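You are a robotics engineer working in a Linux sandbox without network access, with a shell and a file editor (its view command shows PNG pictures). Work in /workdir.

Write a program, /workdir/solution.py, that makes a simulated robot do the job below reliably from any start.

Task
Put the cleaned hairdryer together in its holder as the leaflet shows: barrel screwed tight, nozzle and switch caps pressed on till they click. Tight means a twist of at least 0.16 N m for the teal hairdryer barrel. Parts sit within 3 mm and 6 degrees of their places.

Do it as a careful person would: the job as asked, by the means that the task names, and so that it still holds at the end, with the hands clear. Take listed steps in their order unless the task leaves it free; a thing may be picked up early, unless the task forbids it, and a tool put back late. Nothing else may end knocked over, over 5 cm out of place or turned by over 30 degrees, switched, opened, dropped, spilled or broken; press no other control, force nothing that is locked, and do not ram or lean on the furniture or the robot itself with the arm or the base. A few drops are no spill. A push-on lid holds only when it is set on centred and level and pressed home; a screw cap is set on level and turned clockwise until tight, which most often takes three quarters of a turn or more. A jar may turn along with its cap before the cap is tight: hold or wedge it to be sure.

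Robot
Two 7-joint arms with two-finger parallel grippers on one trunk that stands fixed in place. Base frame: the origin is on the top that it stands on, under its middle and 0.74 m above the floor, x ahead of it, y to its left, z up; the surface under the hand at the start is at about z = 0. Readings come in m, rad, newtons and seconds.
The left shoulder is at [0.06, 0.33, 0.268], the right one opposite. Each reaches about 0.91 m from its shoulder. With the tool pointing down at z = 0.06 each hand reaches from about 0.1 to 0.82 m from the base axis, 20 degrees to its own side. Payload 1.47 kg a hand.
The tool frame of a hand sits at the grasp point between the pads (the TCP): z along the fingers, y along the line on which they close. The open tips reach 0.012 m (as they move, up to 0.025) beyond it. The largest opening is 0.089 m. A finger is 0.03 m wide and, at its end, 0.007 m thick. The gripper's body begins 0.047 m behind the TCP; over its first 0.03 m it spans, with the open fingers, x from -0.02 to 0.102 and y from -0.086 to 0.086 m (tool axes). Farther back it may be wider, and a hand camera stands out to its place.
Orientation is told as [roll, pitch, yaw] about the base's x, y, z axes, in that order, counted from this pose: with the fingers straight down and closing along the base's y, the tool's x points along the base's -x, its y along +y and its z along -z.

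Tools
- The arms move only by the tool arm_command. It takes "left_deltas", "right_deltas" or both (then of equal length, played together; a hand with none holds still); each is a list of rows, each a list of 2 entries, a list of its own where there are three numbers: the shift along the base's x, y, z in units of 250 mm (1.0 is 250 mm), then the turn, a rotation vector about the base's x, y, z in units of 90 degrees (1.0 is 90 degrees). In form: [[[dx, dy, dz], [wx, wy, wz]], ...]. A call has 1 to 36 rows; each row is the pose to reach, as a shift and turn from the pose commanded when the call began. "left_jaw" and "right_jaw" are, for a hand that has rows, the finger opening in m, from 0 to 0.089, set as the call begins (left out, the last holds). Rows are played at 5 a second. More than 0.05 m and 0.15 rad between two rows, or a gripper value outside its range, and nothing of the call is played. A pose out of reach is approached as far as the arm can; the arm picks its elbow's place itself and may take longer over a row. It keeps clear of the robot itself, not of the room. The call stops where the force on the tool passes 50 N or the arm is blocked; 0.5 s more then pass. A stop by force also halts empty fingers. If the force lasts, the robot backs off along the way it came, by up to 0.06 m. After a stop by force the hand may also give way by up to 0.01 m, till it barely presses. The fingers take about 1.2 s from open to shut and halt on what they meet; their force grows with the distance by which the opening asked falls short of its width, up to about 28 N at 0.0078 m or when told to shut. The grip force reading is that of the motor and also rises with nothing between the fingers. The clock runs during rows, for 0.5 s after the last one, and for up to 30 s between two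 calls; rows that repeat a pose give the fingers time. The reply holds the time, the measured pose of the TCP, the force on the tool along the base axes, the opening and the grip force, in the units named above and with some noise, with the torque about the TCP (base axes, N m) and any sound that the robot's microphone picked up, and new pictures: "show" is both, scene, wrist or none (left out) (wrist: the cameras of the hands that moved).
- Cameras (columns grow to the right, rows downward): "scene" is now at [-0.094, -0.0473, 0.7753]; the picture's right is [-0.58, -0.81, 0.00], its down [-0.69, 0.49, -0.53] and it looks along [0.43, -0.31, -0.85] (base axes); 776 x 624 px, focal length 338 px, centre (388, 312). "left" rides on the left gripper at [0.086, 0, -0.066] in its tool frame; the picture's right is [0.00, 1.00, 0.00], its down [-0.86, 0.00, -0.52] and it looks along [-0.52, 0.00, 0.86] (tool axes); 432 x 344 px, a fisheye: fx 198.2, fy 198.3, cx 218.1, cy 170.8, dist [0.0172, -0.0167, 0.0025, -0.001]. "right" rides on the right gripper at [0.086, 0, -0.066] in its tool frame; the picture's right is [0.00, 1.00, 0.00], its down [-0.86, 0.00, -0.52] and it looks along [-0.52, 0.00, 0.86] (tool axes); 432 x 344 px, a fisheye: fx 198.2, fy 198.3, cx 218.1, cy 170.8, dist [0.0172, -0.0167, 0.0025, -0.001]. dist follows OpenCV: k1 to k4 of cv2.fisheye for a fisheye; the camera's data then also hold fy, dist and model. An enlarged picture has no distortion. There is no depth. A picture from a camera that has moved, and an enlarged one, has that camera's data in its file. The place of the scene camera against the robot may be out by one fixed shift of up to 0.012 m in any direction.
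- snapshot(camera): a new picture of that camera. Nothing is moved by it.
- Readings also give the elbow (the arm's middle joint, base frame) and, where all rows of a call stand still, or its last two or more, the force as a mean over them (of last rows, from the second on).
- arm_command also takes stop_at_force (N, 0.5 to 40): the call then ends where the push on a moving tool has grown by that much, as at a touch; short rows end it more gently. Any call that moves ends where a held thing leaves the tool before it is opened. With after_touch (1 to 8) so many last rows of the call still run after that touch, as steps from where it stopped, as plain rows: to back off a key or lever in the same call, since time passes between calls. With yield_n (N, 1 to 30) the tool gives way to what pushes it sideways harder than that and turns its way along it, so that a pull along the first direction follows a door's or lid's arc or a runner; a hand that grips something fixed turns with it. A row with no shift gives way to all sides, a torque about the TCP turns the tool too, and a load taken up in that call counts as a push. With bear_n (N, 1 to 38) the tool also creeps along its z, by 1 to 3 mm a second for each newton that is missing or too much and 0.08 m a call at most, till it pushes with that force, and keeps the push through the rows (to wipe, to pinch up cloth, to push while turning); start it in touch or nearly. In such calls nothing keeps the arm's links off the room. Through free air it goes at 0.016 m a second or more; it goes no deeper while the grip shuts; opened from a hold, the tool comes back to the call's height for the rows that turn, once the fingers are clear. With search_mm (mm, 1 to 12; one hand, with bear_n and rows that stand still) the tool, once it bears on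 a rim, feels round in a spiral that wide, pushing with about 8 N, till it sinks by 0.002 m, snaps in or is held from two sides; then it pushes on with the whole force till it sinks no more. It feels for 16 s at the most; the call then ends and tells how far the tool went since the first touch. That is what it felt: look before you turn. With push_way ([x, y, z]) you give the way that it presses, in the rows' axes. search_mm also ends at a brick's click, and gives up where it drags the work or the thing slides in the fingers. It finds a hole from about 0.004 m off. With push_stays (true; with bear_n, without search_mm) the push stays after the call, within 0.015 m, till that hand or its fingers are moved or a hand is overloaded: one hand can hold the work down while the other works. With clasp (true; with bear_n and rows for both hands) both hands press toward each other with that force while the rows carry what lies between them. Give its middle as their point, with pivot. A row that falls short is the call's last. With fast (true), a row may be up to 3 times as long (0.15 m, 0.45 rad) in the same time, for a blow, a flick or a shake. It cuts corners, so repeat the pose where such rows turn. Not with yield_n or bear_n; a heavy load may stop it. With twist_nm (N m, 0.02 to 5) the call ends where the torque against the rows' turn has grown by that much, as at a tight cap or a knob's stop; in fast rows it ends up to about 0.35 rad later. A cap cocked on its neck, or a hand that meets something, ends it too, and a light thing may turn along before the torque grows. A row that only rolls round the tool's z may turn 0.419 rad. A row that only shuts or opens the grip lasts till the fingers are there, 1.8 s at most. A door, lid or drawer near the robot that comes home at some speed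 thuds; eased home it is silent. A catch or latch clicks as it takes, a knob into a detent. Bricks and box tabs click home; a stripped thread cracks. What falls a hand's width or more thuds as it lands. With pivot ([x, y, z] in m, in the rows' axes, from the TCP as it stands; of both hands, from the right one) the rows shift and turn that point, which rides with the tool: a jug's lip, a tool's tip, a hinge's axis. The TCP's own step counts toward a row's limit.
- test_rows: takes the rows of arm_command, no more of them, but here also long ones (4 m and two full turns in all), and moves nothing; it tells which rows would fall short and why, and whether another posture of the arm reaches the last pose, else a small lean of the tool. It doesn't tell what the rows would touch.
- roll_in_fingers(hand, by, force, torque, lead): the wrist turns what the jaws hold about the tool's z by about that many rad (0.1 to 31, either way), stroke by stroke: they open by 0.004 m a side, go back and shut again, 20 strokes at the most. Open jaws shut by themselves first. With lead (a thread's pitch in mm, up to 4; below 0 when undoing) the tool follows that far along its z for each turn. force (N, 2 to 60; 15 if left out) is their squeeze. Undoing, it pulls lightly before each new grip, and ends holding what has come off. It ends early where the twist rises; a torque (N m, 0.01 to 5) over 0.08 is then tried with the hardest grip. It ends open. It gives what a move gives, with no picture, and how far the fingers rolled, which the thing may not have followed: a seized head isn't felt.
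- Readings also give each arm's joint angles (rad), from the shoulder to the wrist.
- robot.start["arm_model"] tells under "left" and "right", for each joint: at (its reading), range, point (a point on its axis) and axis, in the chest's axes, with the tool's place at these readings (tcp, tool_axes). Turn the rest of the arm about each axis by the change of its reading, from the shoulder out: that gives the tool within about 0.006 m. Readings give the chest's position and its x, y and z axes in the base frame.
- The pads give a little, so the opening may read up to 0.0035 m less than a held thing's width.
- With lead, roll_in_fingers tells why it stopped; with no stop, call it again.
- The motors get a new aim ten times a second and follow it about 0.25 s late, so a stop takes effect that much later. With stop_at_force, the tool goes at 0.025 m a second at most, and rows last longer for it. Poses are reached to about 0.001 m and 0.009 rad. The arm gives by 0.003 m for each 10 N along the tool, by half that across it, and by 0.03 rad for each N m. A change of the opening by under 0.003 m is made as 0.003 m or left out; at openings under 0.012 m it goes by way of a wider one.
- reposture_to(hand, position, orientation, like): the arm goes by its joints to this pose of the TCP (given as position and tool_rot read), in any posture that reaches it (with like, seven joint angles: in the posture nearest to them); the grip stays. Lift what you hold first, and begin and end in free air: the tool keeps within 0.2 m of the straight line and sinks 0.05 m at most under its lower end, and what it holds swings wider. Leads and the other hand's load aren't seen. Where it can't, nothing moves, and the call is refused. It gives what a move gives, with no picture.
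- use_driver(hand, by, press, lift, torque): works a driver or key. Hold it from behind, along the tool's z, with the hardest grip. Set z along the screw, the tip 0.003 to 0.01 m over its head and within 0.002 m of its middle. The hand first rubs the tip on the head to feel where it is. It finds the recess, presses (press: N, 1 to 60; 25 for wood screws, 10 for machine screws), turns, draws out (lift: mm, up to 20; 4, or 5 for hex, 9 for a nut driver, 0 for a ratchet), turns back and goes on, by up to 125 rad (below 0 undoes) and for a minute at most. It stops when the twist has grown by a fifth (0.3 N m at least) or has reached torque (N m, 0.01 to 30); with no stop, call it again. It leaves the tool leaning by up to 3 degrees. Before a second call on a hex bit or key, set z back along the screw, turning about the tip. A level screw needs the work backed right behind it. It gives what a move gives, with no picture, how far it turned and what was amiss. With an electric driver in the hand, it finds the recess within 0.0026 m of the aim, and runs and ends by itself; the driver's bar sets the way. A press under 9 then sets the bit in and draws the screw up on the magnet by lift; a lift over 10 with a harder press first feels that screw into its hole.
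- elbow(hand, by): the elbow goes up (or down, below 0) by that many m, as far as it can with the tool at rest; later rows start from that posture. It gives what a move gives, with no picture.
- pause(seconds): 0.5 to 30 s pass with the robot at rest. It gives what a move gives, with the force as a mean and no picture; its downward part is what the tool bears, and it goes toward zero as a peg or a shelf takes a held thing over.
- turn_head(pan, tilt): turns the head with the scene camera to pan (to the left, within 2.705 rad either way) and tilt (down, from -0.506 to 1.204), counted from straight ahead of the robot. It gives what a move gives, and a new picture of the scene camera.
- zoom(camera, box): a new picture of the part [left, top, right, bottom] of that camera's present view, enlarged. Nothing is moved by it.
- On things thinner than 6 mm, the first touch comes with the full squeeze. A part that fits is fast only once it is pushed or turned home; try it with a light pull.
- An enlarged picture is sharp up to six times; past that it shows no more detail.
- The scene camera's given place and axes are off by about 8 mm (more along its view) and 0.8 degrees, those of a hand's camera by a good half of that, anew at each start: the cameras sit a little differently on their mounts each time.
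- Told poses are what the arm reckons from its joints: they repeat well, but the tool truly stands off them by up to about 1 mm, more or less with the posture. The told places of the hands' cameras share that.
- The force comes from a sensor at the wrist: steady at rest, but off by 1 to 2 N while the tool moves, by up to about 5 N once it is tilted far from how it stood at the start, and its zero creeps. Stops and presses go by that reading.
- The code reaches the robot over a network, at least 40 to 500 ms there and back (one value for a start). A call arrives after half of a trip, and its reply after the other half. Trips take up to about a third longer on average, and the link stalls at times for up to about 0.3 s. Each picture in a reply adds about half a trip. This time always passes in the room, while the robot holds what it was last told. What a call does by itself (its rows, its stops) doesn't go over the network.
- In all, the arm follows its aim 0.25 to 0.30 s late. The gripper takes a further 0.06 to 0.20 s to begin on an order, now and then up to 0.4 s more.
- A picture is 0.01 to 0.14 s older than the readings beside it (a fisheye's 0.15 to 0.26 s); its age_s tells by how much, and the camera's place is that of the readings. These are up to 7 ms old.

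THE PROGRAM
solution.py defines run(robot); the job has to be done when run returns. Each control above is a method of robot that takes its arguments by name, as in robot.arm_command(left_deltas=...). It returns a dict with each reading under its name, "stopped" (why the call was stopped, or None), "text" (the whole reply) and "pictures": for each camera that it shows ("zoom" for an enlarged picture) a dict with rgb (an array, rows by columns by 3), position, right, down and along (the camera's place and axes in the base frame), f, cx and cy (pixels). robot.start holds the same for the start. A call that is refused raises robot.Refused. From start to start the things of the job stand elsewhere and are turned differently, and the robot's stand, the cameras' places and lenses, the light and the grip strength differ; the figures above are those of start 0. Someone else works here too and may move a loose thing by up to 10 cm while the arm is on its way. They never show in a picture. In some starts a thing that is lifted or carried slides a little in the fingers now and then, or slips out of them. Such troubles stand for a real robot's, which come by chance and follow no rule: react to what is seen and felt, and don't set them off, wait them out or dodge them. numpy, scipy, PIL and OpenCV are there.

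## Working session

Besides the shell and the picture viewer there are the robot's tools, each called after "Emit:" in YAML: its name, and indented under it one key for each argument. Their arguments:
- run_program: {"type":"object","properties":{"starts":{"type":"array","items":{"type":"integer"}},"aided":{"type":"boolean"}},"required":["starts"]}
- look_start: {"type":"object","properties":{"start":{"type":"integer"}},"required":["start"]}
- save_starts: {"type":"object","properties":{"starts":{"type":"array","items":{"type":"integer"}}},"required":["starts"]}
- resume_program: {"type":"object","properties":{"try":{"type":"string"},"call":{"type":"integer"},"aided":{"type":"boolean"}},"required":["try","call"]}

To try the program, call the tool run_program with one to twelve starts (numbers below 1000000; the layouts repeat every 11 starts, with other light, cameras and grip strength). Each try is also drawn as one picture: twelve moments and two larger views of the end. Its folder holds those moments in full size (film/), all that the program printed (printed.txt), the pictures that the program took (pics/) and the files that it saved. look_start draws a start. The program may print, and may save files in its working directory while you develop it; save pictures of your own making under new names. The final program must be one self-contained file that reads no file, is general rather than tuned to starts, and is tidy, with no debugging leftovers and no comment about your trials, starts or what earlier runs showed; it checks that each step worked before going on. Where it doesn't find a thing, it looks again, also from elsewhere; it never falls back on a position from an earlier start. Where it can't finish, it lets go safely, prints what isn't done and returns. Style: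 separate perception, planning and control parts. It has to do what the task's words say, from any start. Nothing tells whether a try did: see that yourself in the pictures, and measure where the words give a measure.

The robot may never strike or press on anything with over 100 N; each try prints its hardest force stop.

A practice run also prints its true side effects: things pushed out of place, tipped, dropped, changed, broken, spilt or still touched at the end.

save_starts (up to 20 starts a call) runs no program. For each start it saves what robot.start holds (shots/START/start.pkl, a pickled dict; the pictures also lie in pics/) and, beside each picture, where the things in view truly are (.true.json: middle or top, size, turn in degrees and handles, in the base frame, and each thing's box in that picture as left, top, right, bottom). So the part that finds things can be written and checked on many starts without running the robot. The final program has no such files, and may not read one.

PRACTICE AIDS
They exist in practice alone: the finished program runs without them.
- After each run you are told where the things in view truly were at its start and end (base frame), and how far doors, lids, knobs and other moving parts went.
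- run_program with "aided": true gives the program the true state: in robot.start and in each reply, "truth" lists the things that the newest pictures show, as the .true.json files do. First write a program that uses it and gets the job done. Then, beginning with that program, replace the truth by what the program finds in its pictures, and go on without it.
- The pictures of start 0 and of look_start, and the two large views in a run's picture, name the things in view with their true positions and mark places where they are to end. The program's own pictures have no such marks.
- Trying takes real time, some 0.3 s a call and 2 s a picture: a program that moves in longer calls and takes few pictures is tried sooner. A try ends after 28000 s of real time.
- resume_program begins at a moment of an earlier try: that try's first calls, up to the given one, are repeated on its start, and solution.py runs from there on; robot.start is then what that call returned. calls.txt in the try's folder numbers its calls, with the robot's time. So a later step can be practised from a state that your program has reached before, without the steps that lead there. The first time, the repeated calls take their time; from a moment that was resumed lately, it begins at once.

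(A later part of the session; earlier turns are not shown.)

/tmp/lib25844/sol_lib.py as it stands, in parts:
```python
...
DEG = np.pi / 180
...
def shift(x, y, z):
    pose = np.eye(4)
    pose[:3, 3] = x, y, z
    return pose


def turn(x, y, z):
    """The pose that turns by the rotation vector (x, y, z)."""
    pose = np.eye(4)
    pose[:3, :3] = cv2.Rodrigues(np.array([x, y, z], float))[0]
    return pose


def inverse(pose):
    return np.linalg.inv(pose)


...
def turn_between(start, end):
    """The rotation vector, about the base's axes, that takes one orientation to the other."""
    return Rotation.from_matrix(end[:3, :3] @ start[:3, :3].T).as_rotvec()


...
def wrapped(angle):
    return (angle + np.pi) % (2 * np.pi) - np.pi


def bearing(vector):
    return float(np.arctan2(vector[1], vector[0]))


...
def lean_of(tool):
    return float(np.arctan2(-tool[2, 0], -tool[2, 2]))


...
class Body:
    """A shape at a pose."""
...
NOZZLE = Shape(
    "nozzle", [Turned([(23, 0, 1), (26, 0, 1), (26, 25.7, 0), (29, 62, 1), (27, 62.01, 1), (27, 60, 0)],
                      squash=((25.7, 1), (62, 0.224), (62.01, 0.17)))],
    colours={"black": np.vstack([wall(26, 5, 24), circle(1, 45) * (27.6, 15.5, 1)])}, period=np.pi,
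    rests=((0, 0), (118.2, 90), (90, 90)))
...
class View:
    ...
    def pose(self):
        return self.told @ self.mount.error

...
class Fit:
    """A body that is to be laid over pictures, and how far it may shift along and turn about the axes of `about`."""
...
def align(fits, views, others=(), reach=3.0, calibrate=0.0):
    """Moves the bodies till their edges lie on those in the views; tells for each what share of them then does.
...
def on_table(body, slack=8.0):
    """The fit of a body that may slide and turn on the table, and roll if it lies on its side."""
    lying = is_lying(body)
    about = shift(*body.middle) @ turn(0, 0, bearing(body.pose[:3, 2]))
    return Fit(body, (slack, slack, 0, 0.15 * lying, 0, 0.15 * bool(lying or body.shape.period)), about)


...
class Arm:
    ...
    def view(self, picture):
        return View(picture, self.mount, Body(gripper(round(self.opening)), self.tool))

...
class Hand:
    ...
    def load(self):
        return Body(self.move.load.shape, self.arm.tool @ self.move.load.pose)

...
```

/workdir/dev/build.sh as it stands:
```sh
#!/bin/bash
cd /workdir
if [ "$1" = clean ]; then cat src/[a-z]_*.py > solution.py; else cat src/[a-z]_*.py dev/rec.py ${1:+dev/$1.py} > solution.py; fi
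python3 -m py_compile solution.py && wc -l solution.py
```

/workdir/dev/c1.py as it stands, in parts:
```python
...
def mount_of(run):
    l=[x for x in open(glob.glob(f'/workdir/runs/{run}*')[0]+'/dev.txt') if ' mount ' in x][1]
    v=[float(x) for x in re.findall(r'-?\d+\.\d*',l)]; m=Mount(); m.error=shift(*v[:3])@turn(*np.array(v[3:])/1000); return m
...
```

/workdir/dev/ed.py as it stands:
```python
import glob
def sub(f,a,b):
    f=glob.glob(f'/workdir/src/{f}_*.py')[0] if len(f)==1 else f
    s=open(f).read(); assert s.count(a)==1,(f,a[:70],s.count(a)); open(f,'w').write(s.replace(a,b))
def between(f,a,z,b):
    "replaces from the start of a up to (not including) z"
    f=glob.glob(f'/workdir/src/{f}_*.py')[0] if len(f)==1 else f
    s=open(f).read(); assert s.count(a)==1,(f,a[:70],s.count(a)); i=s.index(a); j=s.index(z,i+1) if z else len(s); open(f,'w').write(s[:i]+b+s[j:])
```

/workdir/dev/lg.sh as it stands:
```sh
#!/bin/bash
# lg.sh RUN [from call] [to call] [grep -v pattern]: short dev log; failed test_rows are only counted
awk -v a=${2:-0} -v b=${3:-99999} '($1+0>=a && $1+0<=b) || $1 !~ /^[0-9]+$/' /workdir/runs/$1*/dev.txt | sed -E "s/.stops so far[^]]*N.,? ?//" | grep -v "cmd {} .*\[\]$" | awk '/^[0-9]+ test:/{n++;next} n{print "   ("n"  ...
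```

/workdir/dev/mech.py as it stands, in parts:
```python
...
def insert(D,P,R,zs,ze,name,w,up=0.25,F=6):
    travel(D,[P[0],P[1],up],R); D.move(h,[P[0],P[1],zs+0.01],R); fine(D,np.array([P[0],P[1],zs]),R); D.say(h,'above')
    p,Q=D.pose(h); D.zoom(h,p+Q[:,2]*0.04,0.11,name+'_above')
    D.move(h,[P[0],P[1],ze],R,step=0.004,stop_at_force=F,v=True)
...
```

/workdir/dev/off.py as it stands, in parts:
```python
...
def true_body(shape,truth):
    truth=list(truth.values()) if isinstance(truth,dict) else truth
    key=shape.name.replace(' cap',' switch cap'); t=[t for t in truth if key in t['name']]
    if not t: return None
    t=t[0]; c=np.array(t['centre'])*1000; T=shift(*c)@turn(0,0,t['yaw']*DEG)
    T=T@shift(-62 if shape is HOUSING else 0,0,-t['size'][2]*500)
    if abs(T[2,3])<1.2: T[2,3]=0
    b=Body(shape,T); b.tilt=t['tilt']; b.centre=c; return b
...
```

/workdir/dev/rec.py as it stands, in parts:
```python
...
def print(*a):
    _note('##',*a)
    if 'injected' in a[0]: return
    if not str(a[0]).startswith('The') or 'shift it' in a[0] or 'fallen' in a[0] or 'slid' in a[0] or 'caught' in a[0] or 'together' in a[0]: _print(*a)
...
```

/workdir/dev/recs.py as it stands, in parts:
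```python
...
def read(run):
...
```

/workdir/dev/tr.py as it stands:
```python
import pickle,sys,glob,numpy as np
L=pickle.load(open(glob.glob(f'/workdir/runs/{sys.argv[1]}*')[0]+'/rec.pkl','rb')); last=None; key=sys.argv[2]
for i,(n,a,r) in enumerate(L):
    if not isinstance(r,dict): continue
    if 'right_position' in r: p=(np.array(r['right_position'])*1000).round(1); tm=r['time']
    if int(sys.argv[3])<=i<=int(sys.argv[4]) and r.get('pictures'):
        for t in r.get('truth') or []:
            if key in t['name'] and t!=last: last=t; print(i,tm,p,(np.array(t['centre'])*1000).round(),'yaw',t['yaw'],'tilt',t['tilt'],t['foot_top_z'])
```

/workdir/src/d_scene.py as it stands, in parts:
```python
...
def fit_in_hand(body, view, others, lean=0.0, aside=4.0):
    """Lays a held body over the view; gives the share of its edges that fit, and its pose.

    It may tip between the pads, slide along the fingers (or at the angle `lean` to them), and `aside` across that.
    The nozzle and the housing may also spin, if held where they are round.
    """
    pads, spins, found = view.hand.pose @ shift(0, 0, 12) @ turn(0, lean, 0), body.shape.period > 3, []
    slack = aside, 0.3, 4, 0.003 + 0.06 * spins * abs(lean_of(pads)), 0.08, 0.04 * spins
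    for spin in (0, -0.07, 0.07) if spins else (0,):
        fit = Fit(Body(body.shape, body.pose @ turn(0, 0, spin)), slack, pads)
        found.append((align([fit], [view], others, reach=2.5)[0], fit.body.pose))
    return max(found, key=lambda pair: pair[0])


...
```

```bash
cd /workdir/dev; cat > h3.py <<'E'
# nozzle spin in hand: shares from each starting spin
from c1 import *
from multiprocessing import Pool
def starts(body,view):
    pads=view.hand.pose@shift(0,0,12); out=[]
    for spin in (0,-0.07,0.07):
        fit=Fit(Body(body.shape,body.pose@turn(0,0,spin)),(4,0.3,4,0.003+0.06*abs(lean_of(pads)),0.08,0.04),pads)
        s=align([fit],[view],[],reach=2.5)[0]; out.append('%.2f@%+.1f'%(s,turn_between(body.pose,fit.body.pose)[2]/DEG))
    return ' '.join(out)
def one(d):
    run=os.path.basename(d); out=[]
    try: L,V,T=load(run,mount_of(run))
    except Exception as e: return []
    for m in re.finditer(r'^(\d+) in hand nozzle share (\S+)',open(d+'/dev.txt').read(),re.M):
        i=int(m[1]); sh=NOZZLE; j=i-1
        while j>0 and not(L[j][0]=='zoom' and L[j-1][0]=='arm_command' and L[j-1][1].get('right_jaw')==0 and j-2 in V): j-=1
        a,b=true_body(sh,V[j].truth),true_body(sh,V[i].truth)
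        if a is None or b is None or a.tilt>2 or b.tilt>2: continue
        y0=bearing(a.pose[:3,0]); align([on_table(a,2)],[V[j-2],V[j]],[],reach=2); held=inverse(V[j].hand.pose)@a.pose
        e=Body(sh,V[i].hand.pose@held)
        out.append('%s %d table err %+.1f | closed %s | later true %+.1f %s | slot vs camera %.0f'%(run[-11:],i,(bearing(a.pose[:3,0])-y0)/DEG,starts(a,V[j]),wrapped(2*(bearing(b.pose[:3,0])-bearing(e.pose[:3,0])))/2/DEG,starts(e,V[i]),wrapped(2*bearing(held[:3,0]))/2/DEG))
    return out
if __name__=='__main__':
    for o in Pool(2).map(one,sorted(glob.glob('/workdir/runs/03[12]*')+glob.glob('/workdir/runs/02[679]*'))):
        for l in o: print(l)
E
timeout 560 python3 h3.py 2>&1 | tail -50 | cut -c1-200
```

```text
026_start16 344 table err -0.5 | closed 0.85@+0.1 0.85@+0.0 0.85@+0.1 | later true +0.4 0.85@-0.1 0.85@-0.1 0.85@-0.0 | slot vs camera 79
026_start16 366 table err +0.5 | closed 0.68@-0.6 0.68@-0.7 0.47@+2.5 | later true -1.0 0.72@-0.7 0.72@-0.8 0.49@+3.4 | slot vs camera -16
026_start17 358 table err +0.5 | closed 0.79@-0.2 0.69@-2.2 0.67@+1.3 | later true -0.7 0.82@-0.4 0.72@-2.3 0.66@+1.9 | slot vs camera -45
026_start19 427 table err +0.3 | closed 0.84@-0.7 0.83@-2.1 0.76@+2.4 | later true -0.5 0.86@-0.8 0.80@-1.5 0.79@+1.9 | slot vs camera -15
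026_start19 447 table err +0.1 | closed 0.79@-0.4 0.52@-3.4 0.52@+3.0 | later true -0.1 0.79@-0.4 0.79@-0.5 0.51@+3.4 | slot vs camera -15
026_start21 392 table err -0.5 | closed 0.84@+0.7 0.67@-2.4 0.84@+0.8 | later true +0.6 0.84@+0.6 0.50@-2.7 0.70@+1.7 | slot vs camera 30
027_start31 365 table err +0.2 | closed 0.75@+0.3 0.69@-2.5 0.72@+0.6 | later true -0.7 0.70@+0.3 0.63@-2.5 0.71@+0.7 | slot vs camera 29
027_start33 401 table err +0.5 | closed 0.71@-0.1 0.69@-1.3 0.62@+3.1 | later true -4.8 0.59@-0.7 0.74@-4.4 0.54@+4.2 | slot vs camera -60
027_start35 373 table err +0.8 | closed 0.81@+0.5 0.83@-3.5 0.74@+4.0 | later true -0.5 0.84@+0.6 0.89@-3.5 0.77@+4.1 | slot vs camera -17
027_start35 393 table err +0.2 | closed 0.72@-0.6 0.71@-0.7 0.54@+1.6 | later true -0.7 0.77@-0.6 0.77@-0.7 0.47@+4.0 | slot vs camera -15
027_start36 399 table err -0.9 | closed 0.88@+0.2 0.80@-2.3 0.88@+3.7 | later true +0.5 0.83@-0.1 0.83@-2.5 0.86@+1.9 | slot vs camera 52
027_start36 419 table err -1.7 | closed 0.67@+1.3 0.57@-3.2 0.53@+4.5 | later true +1.4 0.72@+1.2 0.58@-3.2 0.73@+1.5 | slot vs camera 47
027_start37 424 table err -1.0 | closed 0.74@+0.2 0.69@-0.5 0.71@+0.5 | later true +0.8 0.76@+0.5 0.53@-3.1 0.75@+0.7 | slot vs camera 31
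029_start49 525 table err +0.1 | closed 0.86@-0.4 0.88@-2.4 0.87@+3.3 | later true +0.7 0.80@-0.2 0.83@-2.5 0.82@+3.0 | slot vs camera 51
029_start49 575 table err -0.3 | closed 0.84@-0.0 0.72@-1.0 0.79@+0.4 | later true -0.5 0.82@-0.3 0.82@-0.5 0.84@+0.1 | slot vs camera -45
029_start50 599 table err +0.1 | closed 0.67@-1.1 0.69@-1.2 0.51@+2.5 | later true -0.3 0.78@-0.4 0.78@-0.5 0.54@+2.9 | slot vs camera -15
029_start51 679 table err -0.4 | closed 0.78@-0.0 0.60@-0.8 0.69@+0.8 | later true +0.3 0.79@-0.1 0.79@-0.2 0.61@+2.7 | slot vs camera -0
031_start58 662 table err -0.4 | closed 0.85@+0.2 0.91@-1.7 0.80@+2.6 | later true +0.2 0.87@+0.0 0.88@-1.8 0.88@+2.4 | slot vs camera 51
031_start58 682 table err +0.3 | closed 0.85@+0.1 0.84@-0.4 0.84@+0.4 | later true +0.4 0.84@+0.1 0.83@-0.6 0.84@+0.4 | slot vs camera 45
031_start59 1425 table err -0.1 | closed 0.83@+0.1 0.69@-0.8 0.67@+0.9 | later true +0.4 0.81@+0.2 0.70@-0.8 0.70@+1.1 | slot vs camera 0
031_start60 615 table err +0.7 | closed 0.82@-0.2 0.81@-0.3 0.61@+0.8 | later true +0.0 0.80@-0.3 0.75@-1.6 0.60@+2.7 | slot vs camera -15
032_start64 360 table err -0.2 | closed 0.75@+0.3 0.53@-2.8 0.76@+0.5 | later true +0.1 0.78@+0.4 0.55@-3.9 0.79@+0.6 | slot vs camera 30
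032_start65 324 table err -0.0 | closed 0.76@+0.1 0.53@-3.3 0.74@+0.4 | later true +0.7 0.75@+0.2 0.55@-3.7 0.75@+0.4 | slot vs camera 30
032_start66 379 table err +0.6 | closed 0.70@-0.2 0.69@-0.4 0.57@+3.5 | later true -0.2 0.74@-0.4 0.61@-3.5 0.59@+2.8 | slot vs camera -45
032_start67 320 table err -2.6 | closed 0.84@+0.3 0.81@-2.0 0.83@+3.8 | later true +2.3 0.87@+0.7 0.84@-2.2 0.85@+3.2 | slot vs camera 48
032_start67 340 table err -0.4 | closed 0.86@+0.4 0.84@-0.1 0.86@+0.7 | later true -3.3 0.85@-2.5 0.85@-2.8 0.66@+1.9 | slot vs camera 45
032_start68 329 table err +0.3 | closed 0.90@+0.4 0.91@-3.6 0.80@+4.3 | later true -0.3 0.92@-0.1 0.92@-3.4 0.84@+4.2 | slot vs camera -17
032_start68 349 table err -0.2 | closed 0.77@-0.1 0.79@-0.1 0.58@+3.7 | later true +0.4 0.75@-0.1 0.66@-2.0 0.56@+3.9 | slot vs camera -15
032_start69 367 table err -0.5 | closed 0.83@+0.2 0.88@-1.7 0.81@+3.0 | later true +0.5 0.87@+0.4 0.88@-1.8 0.83@+3.4 | slot vs camera 51
032_start69 387 table err +0.3 | closed 0.79@+0.1 0.79@-0.5 0.79@+0.4 | later true +0.2 0.79@+0.2 0.78@-0.7 0.80@+0.5 | slot vs camera 45
```

```bash
cd /workdir/dev; cat > /tmp/e2.py <<'E'
import sys; sys.path.insert(0,'/workdir/dev')
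from ed import *
sub('d','''        found.append((align([fit], [view], others, reach=2.5)[0], fit.body.pose))
    return max(found, key=lambda pair: pair[0])
''','''        share = align([fit], [view], others, reach=2.5)[0]
        found.append((share + 0.08 * (spin == 0), share, fit.body.pose))
    return max(found, key=lambda entry: entry[0])[1:]
''')
sub('d','The nozzle and the housing may also spin, if held where they are round.','The nozzle and the housing may also spin, if held where they are round, but the view has to show that clearly.')
E
python3 /tmp/e2.py; cd ..; dev/build.sh; awk 'length>120' src/*; cat dev/inject.py
```

```text
2214 solution.py

# ---- dev: drops injected into carries
_RATE=0.65; _DROPS={}; _carry=Hand.carry; _RNG=[None]; _AT=['']
def _i(a): return ','.join('%d'%round(x) for x in a)
def _drop_carry(s):
    arm=s.arm; part=s.move.load.shape
    if _RNG[0] is None: _RNG[0]=np.random.default_rng(int(arm.robot.start['pictures']['right']['rgb'].sum())+_SALT)
    if _DROPS.get(part,0)>=1 or _RNG[0].random()>_RATE: return _carry(s)
    _DROPS[part]=_DROPS.get(part,0)+1
    tool,way=arm.tool,s.move.carry
    poses=through([tool]+straight(tool,at_height(tool,way[0][2,3]),12)+way[1:],25)
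    k=int(_RNG[0].integers(7,23)); poses+=poses[-1:]*30
    arm.follow(poses[:k]); arm.holds=False; at=s.load.middle
    arm.follow(through([arm.tool]+poses[k:k+3],25),right_jaw=min(s.move.grip.width+22,89)/1000)
    arm.follow([arm.tool]*2)
    _AT[0]='drop %s'%_i(at); _note('INJECT',part.name,k,len(poses)-30,at.round())
    s.scout.lose(part,s.load.middle); s.move=None
    raise Setback('injected')
Hand.carry=_drop_carry
_locate=Scout.locate
def _seen(s,part):
    key=part.name.replace(' cap',' switch cap')
    for n,a,r in s.arm.robot.log[::-1]:
        for t in (r.get('truth') or []) if isinstance(r,dict) else []:
            if key in t['name']: return np.array(t['centre'])*1000,t['tilt']
def _locate2(s,step):
    try: _locate(s,step)
    finally:
        b=s.scene.loose.get(step.part) or s.scene.fixed.get(step.part); t=_seen(s,step.part)
        ok=b and t and apart(b.middle,t[0])<(8 if step.part is not HOUSING else 12) and abs(tilt_of(b.pose)/DEG-t[1])<8
        m=[_N[0],step.part.name,_AT[0],'>',b and _i([*b.middle,tilt_of(b.pose)/DEG])]+([] if ok else ['TRUTH',t and _i([*t[0],t[1]])]); _note('LOCATED',*m); _print(*m); _AT[0]=''
Scout.locate=_locate2
_SALT=0
```

Emit:
run_program:
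  starts: [104,102,107]
  aided: true

```text
start 104: the program ran to its end; ended at 1053 s after 485 calls; force stops 0; side effects: none; picture: runs/035_start104/film.png
truly, at the start (base frame, m): teal hairdryer housing middle [0.193, -0.263, 0.027], turned 87.0 degrees; white lint filter middle [0.489, -0.045, 0.011], turned -92.0 degrees; hairdryer fan motor middle [0.296, -0.153, 0.033], turned 97.0 degrees; copper heater coil middle [0.232, -0.091, 0.034], turned -90.0 degrees; beige mica sleeve middle [0.429, -0.39, 0.046], turned -73.0 degrees; steel front grille middle [0.433, -0.315, 0.008], turned -33.0 degrees; teal hairdryer barrel middle [0.344, -0.574, 0.028], turned -179.0 degrees; black hairdryer nozzle middle [0.537, -0.601, 0.031], turned -36.0 degrees; red switch cap middle [0.367, -0.138, 0.007], turned 13.0 degrees; blue switch cap middle [0.189, -0.434, 0.007], turned 91.0 degrees; desk bell middle [0.7, 0.05, 0.428], turned 90.0 degrees; pink gift box left lid wing middle [0.421, 0.121, 0.002], turned to 0.0 degrees (shut 90.0, open 0.0); pink gift box lid flap middle [0.315, 0.023, 0.002], turned to 0.0 degrees (shut 90.0, open 0.0); pink gift box lid middle [0.315, 0.124, 0.002], turned to 0.0 degrees (shut 90.0, open 0.0); pink gift box left back ear middle [0.431, 0.231, 0.002], turned to 0.0 degrees (shut 90.0, open 0.0); leaflet middle [0.592, -0.32, 0.133], turned -90.0 degrees
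truly, at the end (base frame, m): teal hairdryer housing middle [0.336, -0.351, 0.039], turned -90.0 degrees; white lint filter middle [0.337, -0.29, 0.026], turned -77.0 degrees; hairdryer fan motor middle [0.336, -0.29, 0.053], turned 81.0 degrees; copper heater coil middle [0.336, -0.29, 0.106], turned -90.0 degrees; beige mica sleeve middle [0.335, -0.29, 0.095], turned -59.0 degrees; steel front grille middle [0.336, -0.291, 0.162], turned -18.0 degrees; teal hairdryer barrel middle [0.336, -0.29, 0.109], turned 22.0 degrees; black hairdryer nozzle middle [0.336, -0.292, 0.179], turned 90.0 degrees; red switch cap middle [0.336, -0.352, 0.05], turned 177.0 degrees; blue switch cap middle [0.336, -0.388, 0.05], turned 120.0 degrees; pink gift box inner wall middle [0.315, 0.508, 0.002], turned to -0.0 degrees (shut 90.0, open 0.0); pink gift box wall top middle [0.315, 0.481, 0.002], turned to -0.0 degrees (shut 90.0, open 0.0); pink gift box front wall middle [0.315, 0.453, 0.002], turned to -0.0 degrees (shut 90.0, open 0.0); pink gift box right side middle [0.199, 0.342, 0.002], turned to 0.0 degrees (shut 90.0, open 0.0); pink gift box middle [0.315, 0.342, 0.002], turned 180.0 degrees; pink gift box left front ear middle [0.431, 0.454, 0.002], turned to -0.0 degrees (shut 90.0, open 0.0)
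truly, parts that move: pink gift box left lid wing turns from 90 (shut) to 0 (open) degrees: 0 at the start, 0 to 0 on the way, 0 at the end; pink gift box lid flap turns from 90 (shut) to 0 (open) degrees: 0 at the start, 0 to 0 on the way, 0 at the end; pink gift box lid turns from 90 (shut) to 0 (open) degrees: 0 at the start, 0 to 0 on the way, 0 at the end; pink gift box left back ear turns from 90 (shut) to 0 (open) degrees: 0 at the start, 0 to 0 on the way, 0 at the end; pink gift box inner wall turns from 90 (shut) to 0 (open) degrees: -0 at the start, -0 to -0 on the way, -0 at the end; pink gift box wall top turns from 90 (shut) to 0 (open) degrees: -0 at the start, -0 to -0 on the way, -0 at the end; pink gift box front wall turns from 90 (shut) to 0 (open) degrees: -0 at the start, -0 to -0 on the way, -0 at the end; pink gift box right side turns from 90 (shut) to 0 (open) degrees: 0 at the start, 0 to 0 on the way, 0 at the end
The fingers can't get round the nozzle, so they shift it first.
The hairdryer is put together.
cpu 117 s, calls 485

start 102: the program ran to its end; ended at 1130 s after 588 calls; force stops 0; side effects: none; picture: runs/035_start102/film.png
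truly, at the start (base frame, m): teal hairdryer housing middle [0.217, -0.373, 0.027], turned -88.0 degrees; white lint filter middle [0.252, -0.11, 0.011], turned -8.0 degrees; hairdryer fan motor middle [0.42, -0.255, 0.033], turned 130.0 degrees; copper heater coil middle [0.331, -0.216, 0.034], turned 13.0 degrees; beige mica sleeve middle [0.39, -0.631, 0.046], turned -179.0 degrees; steel front grille middle [0.429, -0.338, 0.008], turned -158.0 degrees; teal hairdryer barrel middle [0.246, -0.638, 0.028], turned -145.0 degrees; black hairdryer nozzle middle [0.079, -0.449, 0.031], turned -129.0 degrees; red switch cap middle [0.157, -0.224, 0.007], turned -13.0 degrees; blue switch cap middle [0.271, -0.2, 0.007], turned 26.0 degrees; pink gift box left lid wing middle [0.421, 0.071, 0.002], turned to 0.0 degrees (shut 90.0, open 0.0); pink gift box lid flap middle [0.315, -0.027, 0.002], turned to 0.0 degrees (shut 90.0, open 0.0); desk bell middle [0.7, 0.0, 0.428], turned 90.0 degrees; desk bell button middle [0.7, 0.0, 0.463], slid to -0.0 (shut 0.0, open 0.006); pink gift box lid middle [0.315, 0.074, 0.002], turned to 0.0 degrees (shut 90.0, open 0.0); leaflet middle [0.584, -0.311, 0.133], turned -91.0 degrees
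truly, at the end (base frame, m): teal hairdryer housing middle [0.336, -0.402, 0.039], turned -90.0 degrees; white lint filter middle [0.336, -0.341, 0.026], turned -53.0 degrees; hairdryer fan motor middle [0.336, -0.341, 0.053], turned 88.0 degrees; copper heater coil middle [0.336, -0.34, 0.106], turned -29.0 degrees; beige mica sleeve middle [0.336, -0.34, 0.095], turned -135.0 degrees; steel front grille middle [0.336, -0.342, 0.162], turned 173.0 degrees; teal hairdryer barrel middle [0.336, -0.341, 0.109], turned -52.0 degrees; black hairdryer nozzle middle [0.335, -0.341, 0.177], turned -90.0 degrees; red switch cap middle [0.336, -0.403, 0.05], turned -89.0 degrees; blue switch cap middle [0.336, -0.439, 0.05], turned -19.0 degrees; pink gift box inner wall middle [0.315, 0.458, 0.002], turned to -0.0 degrees (shut 90.0, open 0.0); pink gift box wall top middle [0.315, 0.431, 0.002], turned to -0.0 degrees (shut 90.0, open 0.0); pink gift box front wall middle [0.315, 0.403, 0.002], turned to -0.0 degrees (shut 90.0, open 0.0); pink gift box right side middle [0.199, 0.292, 0.002], turned to 0.0 degrees (shut 90.0, open 0.0)
truly, parts that move: pink gift box left lid wing turns from 90 (shut) to 0 (open) degrees: 0 at the start, 0 to 0 on the way, 0 at the end; pink gift box lid flap turns from 90 (shut) to 0 (open) degrees: 0 at the start, 0 to 0 on the way, 0 at the end; desk bell button slides from 0 (shut) to 6 (open) mm: -0 at the start, -0 to -0 on the way, -0 at the end; pink gift box lid turns from 90 (shut) to 0 (open) degrees: 0 at the start, 0 to 0 on the way, 0 at the end; pink gift box right front ear turns from 90 (shut) to 0 (open) degrees: -0 at the start, -0 to -0 on the way, -0 at the end; pink gift box inner wall turns from 90 (shut) to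 0 (open) degrees: -0 at the start, -0 to -0 on the way, -0 at the end; pink gift box wall top turns from 90 (shut) to 0 (open) degrees: -0 at the start, -0 to -0 on the way, -0 at the end; pink gift box front wall turns from 90 (shut) to 0 (open) degrees: -0 at the start, -0 to -0 on the way, -0 at the end
Setback: the motor is not where it was.
The sleeve has slid by 2.9 mm and 0 degrees in the fingers.
Setback: the nozzle no longer sits well in the fingers.
The nozzle has slid by 2.7 mm and 23 degrees in the fingers.
The hairdryer is put together.
cpu 155 s, calls 588

start 107: the program ran to its end; ended at 991 s after 518 calls; force stops 0; side effects: none; picture: runs/035_start107/film.png
truly, at the start (base frame, m): teal hairdryer housing middle [0.365, -0.074, 0.027], turned 169.0 degrees; white lint filter middle [0.432, -0.288, 0.011], turned -9.0 degrees; hairdryer fan motor middle [0.219, -0.043, 0.033], turned -88.0 degrees; copper heater coil middle [0.45, 0.046, 0.034], turned -176.0 degrees; beige mica sleeve middle [0.326, -0.46, 0.046], turned -130.0 degrees; steel front grille middle [0.43, -0.188, 0.008], turned -10.0 degrees; teal hairdryer barrel middle [0.35, -0.546, 0.028], turned 82.0 degrees; black hairdryer nozzle middle [0.175, -0.523, 0.031], turned 136.0 degrees; red switch cap middle [0.198, -0.201, 0.007], turned -117.0 degrees; blue switch cap middle [0.138, -0.243, 0.007], turned 86.0 degrees; pink gift box lid flap middle [0.315, 0.073, 0.002], turned to 0.0 degrees (shut 90.0, open 0.0); desk bell middle [0.7, 0.1, 0.428], turned 90.0 degrees; leaflet middle [0.591, -0.274, 0.133], turned -91.0 degrees; snake plant middle [0.7, -0.62, 0.575], turned 90.0 degrees; empty tissue box middle [0.71, -0.25, 0.441], turned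 94.0 degrees; pink gift box left lid wing middle [0.421, 0.171, 0.002], turned to 0.0 degrees (shut 90.0, open 0.0)
truly, at the end (base frame, m): teal hairdryer housing middle [0.335, -0.303, 0.039], turned -91.0 degrees; white lint filter middle [0.336, -0.242, 0.026], turned -40.0 degrees; hairdryer fan motor middle [0.337, -0.242, 0.053], turned -133.0 degrees; copper heater coil middle [0.337, -0.243, 0.106], turned 149.0 degrees; beige mica sleeve middle [0.337, -0.242, 0.095], turned -26.0 degrees; steel front grille middle [0.336, -0.242, 0.162], turned -9.0 degrees; teal hairdryer barrel middle [0.335, -0.242, 0.109], turned 172.0 degrees; black hairdryer nozzle middle [0.335, -0.242, 0.177], turned -90.0 degrees; red switch cap middle [0.335, -0.304, 0.05], turned 168.0 degrees; blue switch cap middle [0.335, -0.34, 0.05], turned 40.0 degrees; pink gift box right front ear middle [0.199, 0.504, 0.002], turned to -0.0 degrees (shut 90.0, open 0.0); pink gift box inner wall middle [0.315, 0.558, 0.002], turned to -0.0 degrees (shut 90.0, open 0.0); pink gift box wall top middle [0.315, 0.531, 0.002], turned to -0.0 degrees (shut 90.0, open 0.0); pink gift box front wall middle [0.315, 0.503, 0.002], turned to -0.0 degrees (shut 90.0, open 0.0); pink gift box right side middle [0.199, 0.392, 0.002], turned to 0.0 degrees (shut 90.0, open 0.0); pink gift box middle [0.315, 0.392, 0.002], turned -180.0 degrees
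truly, parts that move: pink gift box lid flap turns from 90 (shut) to 0 (open) degrees: 0 at the start, 0 to 0 on the way, 0 at the end; pink gift box left lid wing turns from 90 (shut) to 0 (open) degrees: 0 at the start, 0 to 0 on the way, 0 at the end; pink gift box right front ear turns from 90 (shut) to 0 (open) degrees: -0 at the start, -0 to -0 on the way, -0 at the end; pink gift box inner wall turns from 90 (shut) to 0 (open) degrees: -0 at the start, -0 to -0 on the way, -0 at the end; pink gift box wall top turns from 90 (shut) to 0 (open) degrees: -0 at the start, -0 to -0 on the way, -0 at the end; pink gift box front wall turns from 90 (shut) to 0 (open) degrees: -0 at the start, -0 to -0 on the way, -0 at the end; pink gift box right side turns from 90 (shut) to 0 (open) degrees: 0 at the start, 0 to 0 on the way, 0 at the end; pink gift box right lid wing turns from 90 (shut) to 0 (open) degrees: 0 at the start, 0 to 0 on the way, 0 at the end
The barrel has slid by 4.0 mm and 2 degrees in the fingers.
Setback: the nozzle is not where it was.
The hairdryer is put together.
cpu 111 s, calls 518
```

```bash
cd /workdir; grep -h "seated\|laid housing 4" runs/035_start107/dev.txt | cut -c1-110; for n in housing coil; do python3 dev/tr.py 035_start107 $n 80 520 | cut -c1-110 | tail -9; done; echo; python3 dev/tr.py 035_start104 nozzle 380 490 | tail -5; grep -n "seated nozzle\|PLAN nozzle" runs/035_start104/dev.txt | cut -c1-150
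```

```text
85 laid housing 4 [ 334.68 -301.78   38.8 ] tilt 0 share 0.91 c 0.65
85 seated housing True [-1.08 -0.48  0.2 ] tilt 0.2
113 seated filter True [-0.38 -0.64  0.67] tilt 0.1
141 seated motor True [-0.26 -1.15  0.98] tilt 0.1
169 seated coil True [-0.28 -0.78  0.14] tilt 0.3
198 seated sleeve True [-0.24 -0.8   0.24] tilt 0.0
304 seated barrel True [ 0.34 -0.52  0.37] tilt 0.5
332 seated grille True [ 0.7  -0.4   0.38] tilt 0.3
373 seated nozzle False [-175.7 -267.5 -145.7] tilt 0.0
426 seated nozzle True [-0.22  0.35  0.5 ] tilt 0.2
437 laid housing 4 [ 335.02 -302.36   39.06] tilt 0 share 0.91 c 0.74
437 seated housing True [ 0.25 -0.9   0.81] tilt 0.5
471 seated red cap True [ 0.92 -0.43 -0.92] tilt 0.2
482 laid housing 4 [ 335.49 -302.54   38.85] tilt 0 share 0.89 c 0.70
482 seated housing True [ 0.46 -1.16  0.42] tilt 0.4
516 seated blue cap True [-0.73 -0.46 -0.82] tilt 0.6
81 173.9 [ 334.4 -239.6  104.7] [ 334. -302.   39.] yaw -90.0 tilt 0 [0.012, 0.066]
302 616.7 [ 335.3 -241.   201.1] [ 335. -302.   39.] yaw -91.0 tilt 0 [0.012, 0.066]
424 812.6 [ 336.6 -240.5  247.6] [ 335. -302.   39.] yaw -90.0 tilt 0 [0.012, 0.066]
469 896.8 [ 335.9 -303.1  246.8] [ 336. -302.   39.] yaw -90.0 tilt 0 [0.012, 0.066]
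514 980.4 [ 336.5 -339.7  247.9] [ 335. -303.   39.] yaw -91.0 tilt 0 [0.012, 0.066]
81 173.9 [ 334.4 -239.6  104.7] [450.  46.  34.] yaw -176.0 tilt 0 [0.0, 0.068]
157 307.2 [ 334.8 -241.3  183.6] [ 334. -242.  157.] yaw 150.0 tilt 1 [0.122, 0.191]
167 323.7 [ 335.9 -240.1  179.7] [ 335. -241.  106.] yaw 150.0 tilt 0 [0.072, 0.14]
302 616.7 [ 335.3 -241.   201.1] [ 337. -242.  106.] yaw 150.0 tilt 0 [0.072, 0.14]
330 661.3 [ 336.2 -240.8  209.7] [ 337. -242.  106.] yaw 149.0 tilt 0 [0.072, 0.14]
469 896.8 [ 335.9 -303.1  246.8] [ 337. -242.  106.] yaw 150.0 tilt 0 [0.072, 0.14]
514 980.4 [ 336.5 -339.7  247.9] [ 337. -243.  106.] yaw 149.0 tilt 0 [0.072, 0.14]

389 850.1 [ 338.2 -289.4  248.2] [ 336. -291.  179.] yaw 90.0 tilt 3 [0.146, 0.211]
481 1042.0 [ 337.  -388.4  247.1] [ 336. -292.  179.] yaw 90.0 tilt 3 [0.146, 0.211]
204:335 PLAN nozzle None [ 0.23 -0.7  -0.06  2.52 -0.04  1.32 -0.78]
243:357 seated nozzle False [ 201.66 -354.93 -145.7 ] tilt 0.0
244:360 PLAN nozzle ('[ 538. -644.   31.] h-35 l-0 tw-2', '->', '[ 336. -290.  176.] h90 l0 tw81', True) [-0.61 -0.53 -0.27  2.39 -0.15  1.26  0.13]
260:391 seated nozzle True [ 0.22 -0.24  1.54] tilt 3.0
```

```bash
cd /workdir; a=$(grep "in hand nozzle" runs/035_start104/dev.txt | tail -1 | cut -d' ' -f1); W=200 dev/lg.sh 035_start104 $a $((a+22)); python3 - <<'E'
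import pickle
L=pickle.load(open('/workdir/runs/035_start104/rec.pkl','rb'))
for n,a,r in L[::-1]:
    if isinstance(r,dict) and r.get('truth') and any('nozzle' in t['name'] for t in r['truth']):
        for t in r['truth']:
            if any(k in t['name'] for k in('nozzle','barrel','grille','housing')): print(t)
        break
E
```

```text
374 in hand nozzle share 0.92 change [0.11 -0.34 -0.05] [-0.06 -0. 0.09]
380 cmd {stop_at_force: 6} [336. -290.1 179.1] F [-0.3 0.5 -4.4] T [-0.08 0.01 -0.01] w 0.0512 q7 -1.354 [row 13 : TOUCH; 
381 cmd {bear_n: 10} [338.2 -289.7 177.5] F [-3.4 -1.2 9.9] T [-0.12 0.12 0.0] w 0.0512 q7 -1.351 []
382 cmd {bear_n: 16} [337.9 -289.6 174.5] F [-4.2 -1.4 12.7] T [-0.13 0.15 -0.03] w 0.0512 q7 -1.354 [heard: snap]
384 ## The nozzle has clicked home.
391 laid nozzle 2 [335.94 -291.23 178.2] tilt 3 share 0.81 c 0.69
391 seated nozzle True [0.22 -0.24 1.54] tilt 3.0
391 ## The nozzle is in its place.
{'name': 'teal hairdryer housing', 'centre': [0.336, -0.351, 0.039], 'size': [0.188, 0.064, 0.054], 'yaw': -90.0, 'tilt': 0, 'foot_top_z': [0.012, 0.066]}
{'name': 'steel front grille', 'centre': [0.336, -0.291, 0.162], 'size': [0.044, 0.044, 0.016], 'yaw': -18.0, 'tilt': 0, 'foot_top_z': [0.154, 0.17]}
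{'name': 'teal hairdryer barrel', 'centre': [0.336, -0.29, 0.109], 'size': [0.066, 0.064, 0.105], 'yaw': 22.0, 'tilt': 0, 'foot_top_z': [0.056, 0.161]}
{'name': 'black hairdryer nozzle', 'centre': [0.336, -0.292, 0.179], 'size': [0.057, 0.052, 0.062], 'yaw': 90.0, 'tilt': 3, 'foot_top_z': [0.146, 0.211]}
```

```bash
cd /workdir; cat > solution.py <<'E'
import numpy as np
def run(robot):
    still=[[[0,0,0],[0,0,0]]]
    def show(tag,r):
        z=robot.snapshot(camera='right')
        t=[(x['name'][-7:],x['centre'],x['tilt'],x['foot_top_z']) for x in z.get('truth',[]) if 'nozzle' in x['name'] or 'barrel' in x['name']]
        print(tag,r['right_position'],r['right_contact_force'],r['right_ft_torque'],[l for l in r['text'].split('\n') if 'heard' in l],t)
    show('start',robot.start)
    for f in (16,24,32):
        show(f,robot.arm_command(right_deltas=still*6,bear_n=f,push_way=[0,0,-1]))
    show('ease',robot.arm_command(right_deltas=[[[0,0,8/250],[0,0,0]]]*2))
    show('open',robot.arm_command(right_deltas=still,right_jaw=0.066))
E
```

```text
(no output)
```

Emit:
resume_program:
  try: "035_start104"
  call: 382
  aided: true

```text
start 104: the program ran to its end; ended at 851 s after 11 calls; force stops 0; side effects: none; picture: runs/036_start104/film.png
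truly, at the start (base frame, m): teal hairdryer housing middle [0.193, -0.263, 0.027], turned 87.0 degrees; white lint filter middle [0.489, -0.045, 0.011], turned -92.0 degrees; hairdryer fan motor middle [0.296, -0.153, 0.033], turned 97.0 degrees; copper heater coil middle [0.232, -0.091, 0.034], turned -90.0 degrees; beige mica sleeve middle [0.429, -0.39, 0.046], turned -73.0 degrees; steel front grille middle [0.433, -0.315, 0.008], turned -33.0 degrees; teal hairdryer barrel middle [0.344, -0.574, 0.028], turned -179.0 degrees; black hairdryer nozzle middle [0.537, -0.601, 0.031], turned -36.0 degrees; red switch cap middle [0.367, -0.138, 0.007], turned 13.0 degrees; blue switch cap middle [0.189, -0.434, 0.007], turned 91.0 degrees; desk bell middle [0.7, 0.05, 0.428], turned 90.0 degrees; pink gift box left lid wing middle [0.421, 0.121, 0.002], turned to 0.0 degrees (shut 90.0, open 0.0); pink gift box lid flap middle [0.315, 0.023, 0.002], turned to 0.0 degrees (shut 90.0, open 0.0); pink gift box lid middle [0.315, 0.124, 0.002], turned to 0.0 degrees (shut 90.0, open 0.0); pink gift box left back ear middle [0.431, 0.231, 0.002], turned to 0.0 degrees (shut 90.0, open 0.0); leaflet middle [0.592, -0.32, 0.133], turned -90.0 degrees
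truly, at the end (base frame, m): teal hairdryer housing middle [0.334, -0.351, 0.039], turned -90.0 degrees; white lint filter middle [0.335, -0.29, 0.026], turned -77.0 degrees; hairdryer fan motor middle [0.334, -0.29, 0.053], turned 82.0 degrees; copper heater coil middle [0.333, -0.29, 0.106], turned -90.0 degrees; beige mica sleeve middle [0.333, -0.29, 0.095], turned -59.0 degrees; steel front grille middle [0.333, -0.29, 0.162], turned -17.0 degrees; teal hairdryer barrel middle [0.334, -0.29, 0.109], turned 23.0 degrees; black hairdryer nozzle middle [0.334, -0.29, 0.177], turned 91.0 degrees; red switch cap middle [0.367, -0.138, 0.007], turned 13.0 degrees; blue switch cap middle [0.189, -0.434, 0.007], turned 91.0 degrees; leaflet middle [0.592, -0.32, 0.133], turned -90.0 degrees; pink gift box lid flap middle [0.315, 0.023, 0.002], turned to 0.0 degrees (shut 90.0, open 0.0); pink gift box inner wall middle [0.315, 0.508, 0.002], turned to -0.0 degrees (shut 90.0, open 0.0); pink gift box wall top middle [0.315, 0.481, 0.002], turned to -0.0 degrees (shut 90.0, open 0.0); pink gift box front wall middle [0.315, 0.453, 0.002], turned to -0.0 degrees (shut 90.0, open 0.0); pink gift box right side middle [0.199, 0.342, 0.002], turned to 0.0 degrees (shut 90.0, open 0.0)
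truly, parts that move: pink gift box left lid wing turns from 90 (shut) to 0 (open) degrees: 0 at the start, 0 to 0 on the way, 0 at the end; pink gift box lid flap turns from 90 (shut) to 0 (open) degrees: 0 at the start, 0 to 0 on the way, 0 at the end; pink gift box lid turns from 90 (shut) to 0 (open) degrees: 0 at the start, 0 to 0 on the way, 0 at the end; pink gift box left back ear turns from 90 (shut) to 0 (open) degrees: 0 at the start, 0 to 0 on the way, 0 at the end; pink gift box inner wall turns from 90 (shut) to 0 (open) degrees: -0 at the start, -0 to -0 on the way, -0 at the end; pink gift box wall top turns from 90 (shut) to 0 (open) degrees: -0 at the start, -0 to -0 on the way, -0 at the end; pink gift box front wall turns from 90 (shut) to 0 (open) degrees: -0 at the start, -0 to -0 on the way, -0 at the end; pink gift box right side turns from 90 (shut) to 0 (open) degrees: 0 at the start, 0 to 0 on the way, 0 at the end
start [0.338, -0.2896, 0.1746] [-4.2, -1.4, 12.7] [-0.13, 0.15, -0.03] ['heard: snap'] [(' barrel', [0.337, -0.29, 0.109], 1, [0.056, 0.162]), (' nozzle', [0.338, -0.291, 0.179], 3, [0.146, 0.211])]
16 [0.3381, -0.2897, 0.1745] [-5.6, -1.7, 16.4] [-0.2, 0.24, -0.03] [] [(' barrel', [0.337, -0.29, 0.109], 1, [0.056, 0.162]), (' nozzle', [0.338, -0.291, 0.179], 3, [0.146, 0.211])]
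24 [0.3386, -0.2896, 0.173] [-9.4, -1.6, 24.2] [-0.3, 0.52, -0.06] [] [(' barrel', [0.338, -0.29, 0.109], 1, [0.056, 0.162]), (' nozzle', [0.339, -0.29, 0.178], 1, [0.147, 0.209])]
32 [0.3384, -0.2894, 0.1665] [-9.7, 0.1, 24.3] [-0.1, 0.43, -0.09] [] [(' barrel', [0.337, -0.29, 0.109], 1, [0.056, 0.162]), (' nozzle', [0.339, -0.29, 0.177], 1, [0.146, 0.209])]
ease [0.3373, -0.2894, 0.1664] [-2.7, 1.5, 7.4] [-0.05, 0.03, -0.05] [] [(' barrel', [0.337, -0.29, 0.109], 0, [0.056, 0.162]), (' nozzle', [0.337, -0.29, 0.177], 0, [0.146, 0.209])]
open [0.3373, -0.2893, 0.1666] [-0.1, 0.5, -0.2] [-0.07, -0.01, 0.0] [] [(' barrel', [0.334, -0.29, 0.109], 0, [0.056, 0.161]), (' nozzle', [0.334, -0.29, 0.177], 0, [0.146, 0.208])]
```

```bash
cd /workdir; dev/build.sh; python3 - <<'E'
import pickle,glob,numpy as np
for d in sorted(glob.glob('/workdir/runs/02[2-9]*')+glob.glob('/workdir/runs/03[0-5]*')):
    try: L=pickle.load(open(d+'/rec.pkl','rb'))
    except Exception: continue
    out=[]
    for i,(n,a,r) in enumerate(L):
        if isinstance(r,dict) and 'heard: snap' in r.get('text',''):
            j=i
            while L[j][1].get('bear_n',0)>=10: j-=1
            z0=L[j][2]['right_position'][2]*1000; z=r['right_position'][2]*1000
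            out.append('%s %sN(F%.0f) %.0f>%.0f'%('noz' if z>120 else 'cap',a.get('bear_n',a.get('stop_at_force')),r['right_contact_force'][2],z0,z)+(' g%.0f'%r['right_grasp_force'] if z>120 else ''))
    if out: print(d[-11:],' | '.join(out))
E
```

```text
2214 solution.py
022_start23 noz 22N(F18) 185>178 g26 | cap 22N(F24) 75>74 | cap 22N(F22) 75>74
023_start11 noz 28N(F25) 186>171 g27 | cap 16N(F18) 75>74 | cap 6N(F-2) 73>73
023_start13 noz 16N(F14) 183>178 g27 | cap 22N(F24) 75>74 | cap 28N(F30) 75>72
024_start12 noz 22N(F23) 186>178 g27 | cap 22N(F21) 76>74 | cap 16N(F16) 75>74
024_start14 noz 28N(F22) 186>173 g28 | cap 28N(F29) 75>74 | cap 28N(F29) 75>74
024_start15 noz 28N(F26) 186>177 g28 | cap 22N(F20) 75>73 | cap 28N(F28) 75>72
026_start16 noz 28N(F23) 186>173 g28 | cap 22N(F23) 78>77 | cap 28N(F30) 77>74
026_start17 noz 28N(F23) 186>173 g28 | cap 16N(F15) 75>74 | cap 38N(F37) 75>72
026_start19 noz 28N(F23) 185>172 g28 | cap 22N(F24) 76>74 | cap 22N(F22) 75>74
026_start21 noz 22N(F17) 185>178 g27 | cap 28N(F29) 75>74 | cap 28N(F26) 76>74
027_start31 noz 22N(F23) 185>178 g27 | cap 28N(F28) 76>74 | cap 16N(F14) 76>74
027_start33 noz 22N(F21) 185>176 g26 | cap 28N(F27) 75>74 | cap 22N(F21) 75>74
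027_start35 noz 22N(F16) 186>178 g28 | cap 22N(F22) 76>75 | cap 22N(F22) 75>74
027_start36 noz 28N(F21) 187>176 g27 | cap 22N(F22) 75>74 | cap 28N(F28) 75>74
027_start37 noz 22N(F19) 186>177 g28 | cap 16N(F16) 75>74 | cap 22N(F21) 75>73
029_start49 noz 22N(F22) 184>178 g27 | cap 22N(F24) 75>74 | cap 28N(F26) 75>73
029_start50 noz 28N(F23) 186>173 g28
029_start51 noz 22N(F23) 184>177 g28 | cap 16N(F16) 75>74 | cap 22N(F22) 75>74
031_start58 noz 22N(F22) 184>178 g28 | cap 22N(F22) 75>74 | cap 16N(F16) 75>74
031_start59 noz 28N(F28) 187>178 g28 | cap 22N(F20) 77>75
031_start60 noz 33N(F32) 186>170 g28 | cap 16N(F14) 75>73 | cap 22N(F20) 75>74
032_start64 noz 22N(F17) 186>178 g27 | cap 16N(F16) 76>74 | cap 28N(F27) 75>74
032_start65 noz 22N(F22) 189>177 g27 | cap 28N(F27) 76>74 | cap 22N(F22) 75>74
032_start66 noz 22N(F22) 185>177 g28 | cap 22N(F21) 75>74 | cap 22N(F22) 76>74
032_start67 noz 22N(F22) 186>178 g27 | cap 22N(F22) 75>74 | cap 16N(F15) 76>74
032_start68 noz 22N(F20) 184>178 g27 | cap 22N(F22) 76>74 | cap 22N(F22) 76>74
032_start69 noz 22N(F23) 185>177 g28 | cap 28N(F27) 75>74 | cap 22N(F22) 75>74
35_start102 noz 28N(F22) 186>174 g28 | cap 22N(F21) 75>74 | cap 16N(F15) 76>74
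35_start104 noz 16N(F13) 179>174 g28 | cap 28N(F28) 76>74 | cap 22N(F21) 75>74
35_start107 noz 22N(F21) 185>177 g28 | cap 22N(F20) 75>73 | cap 22N(F23) 76>75
```

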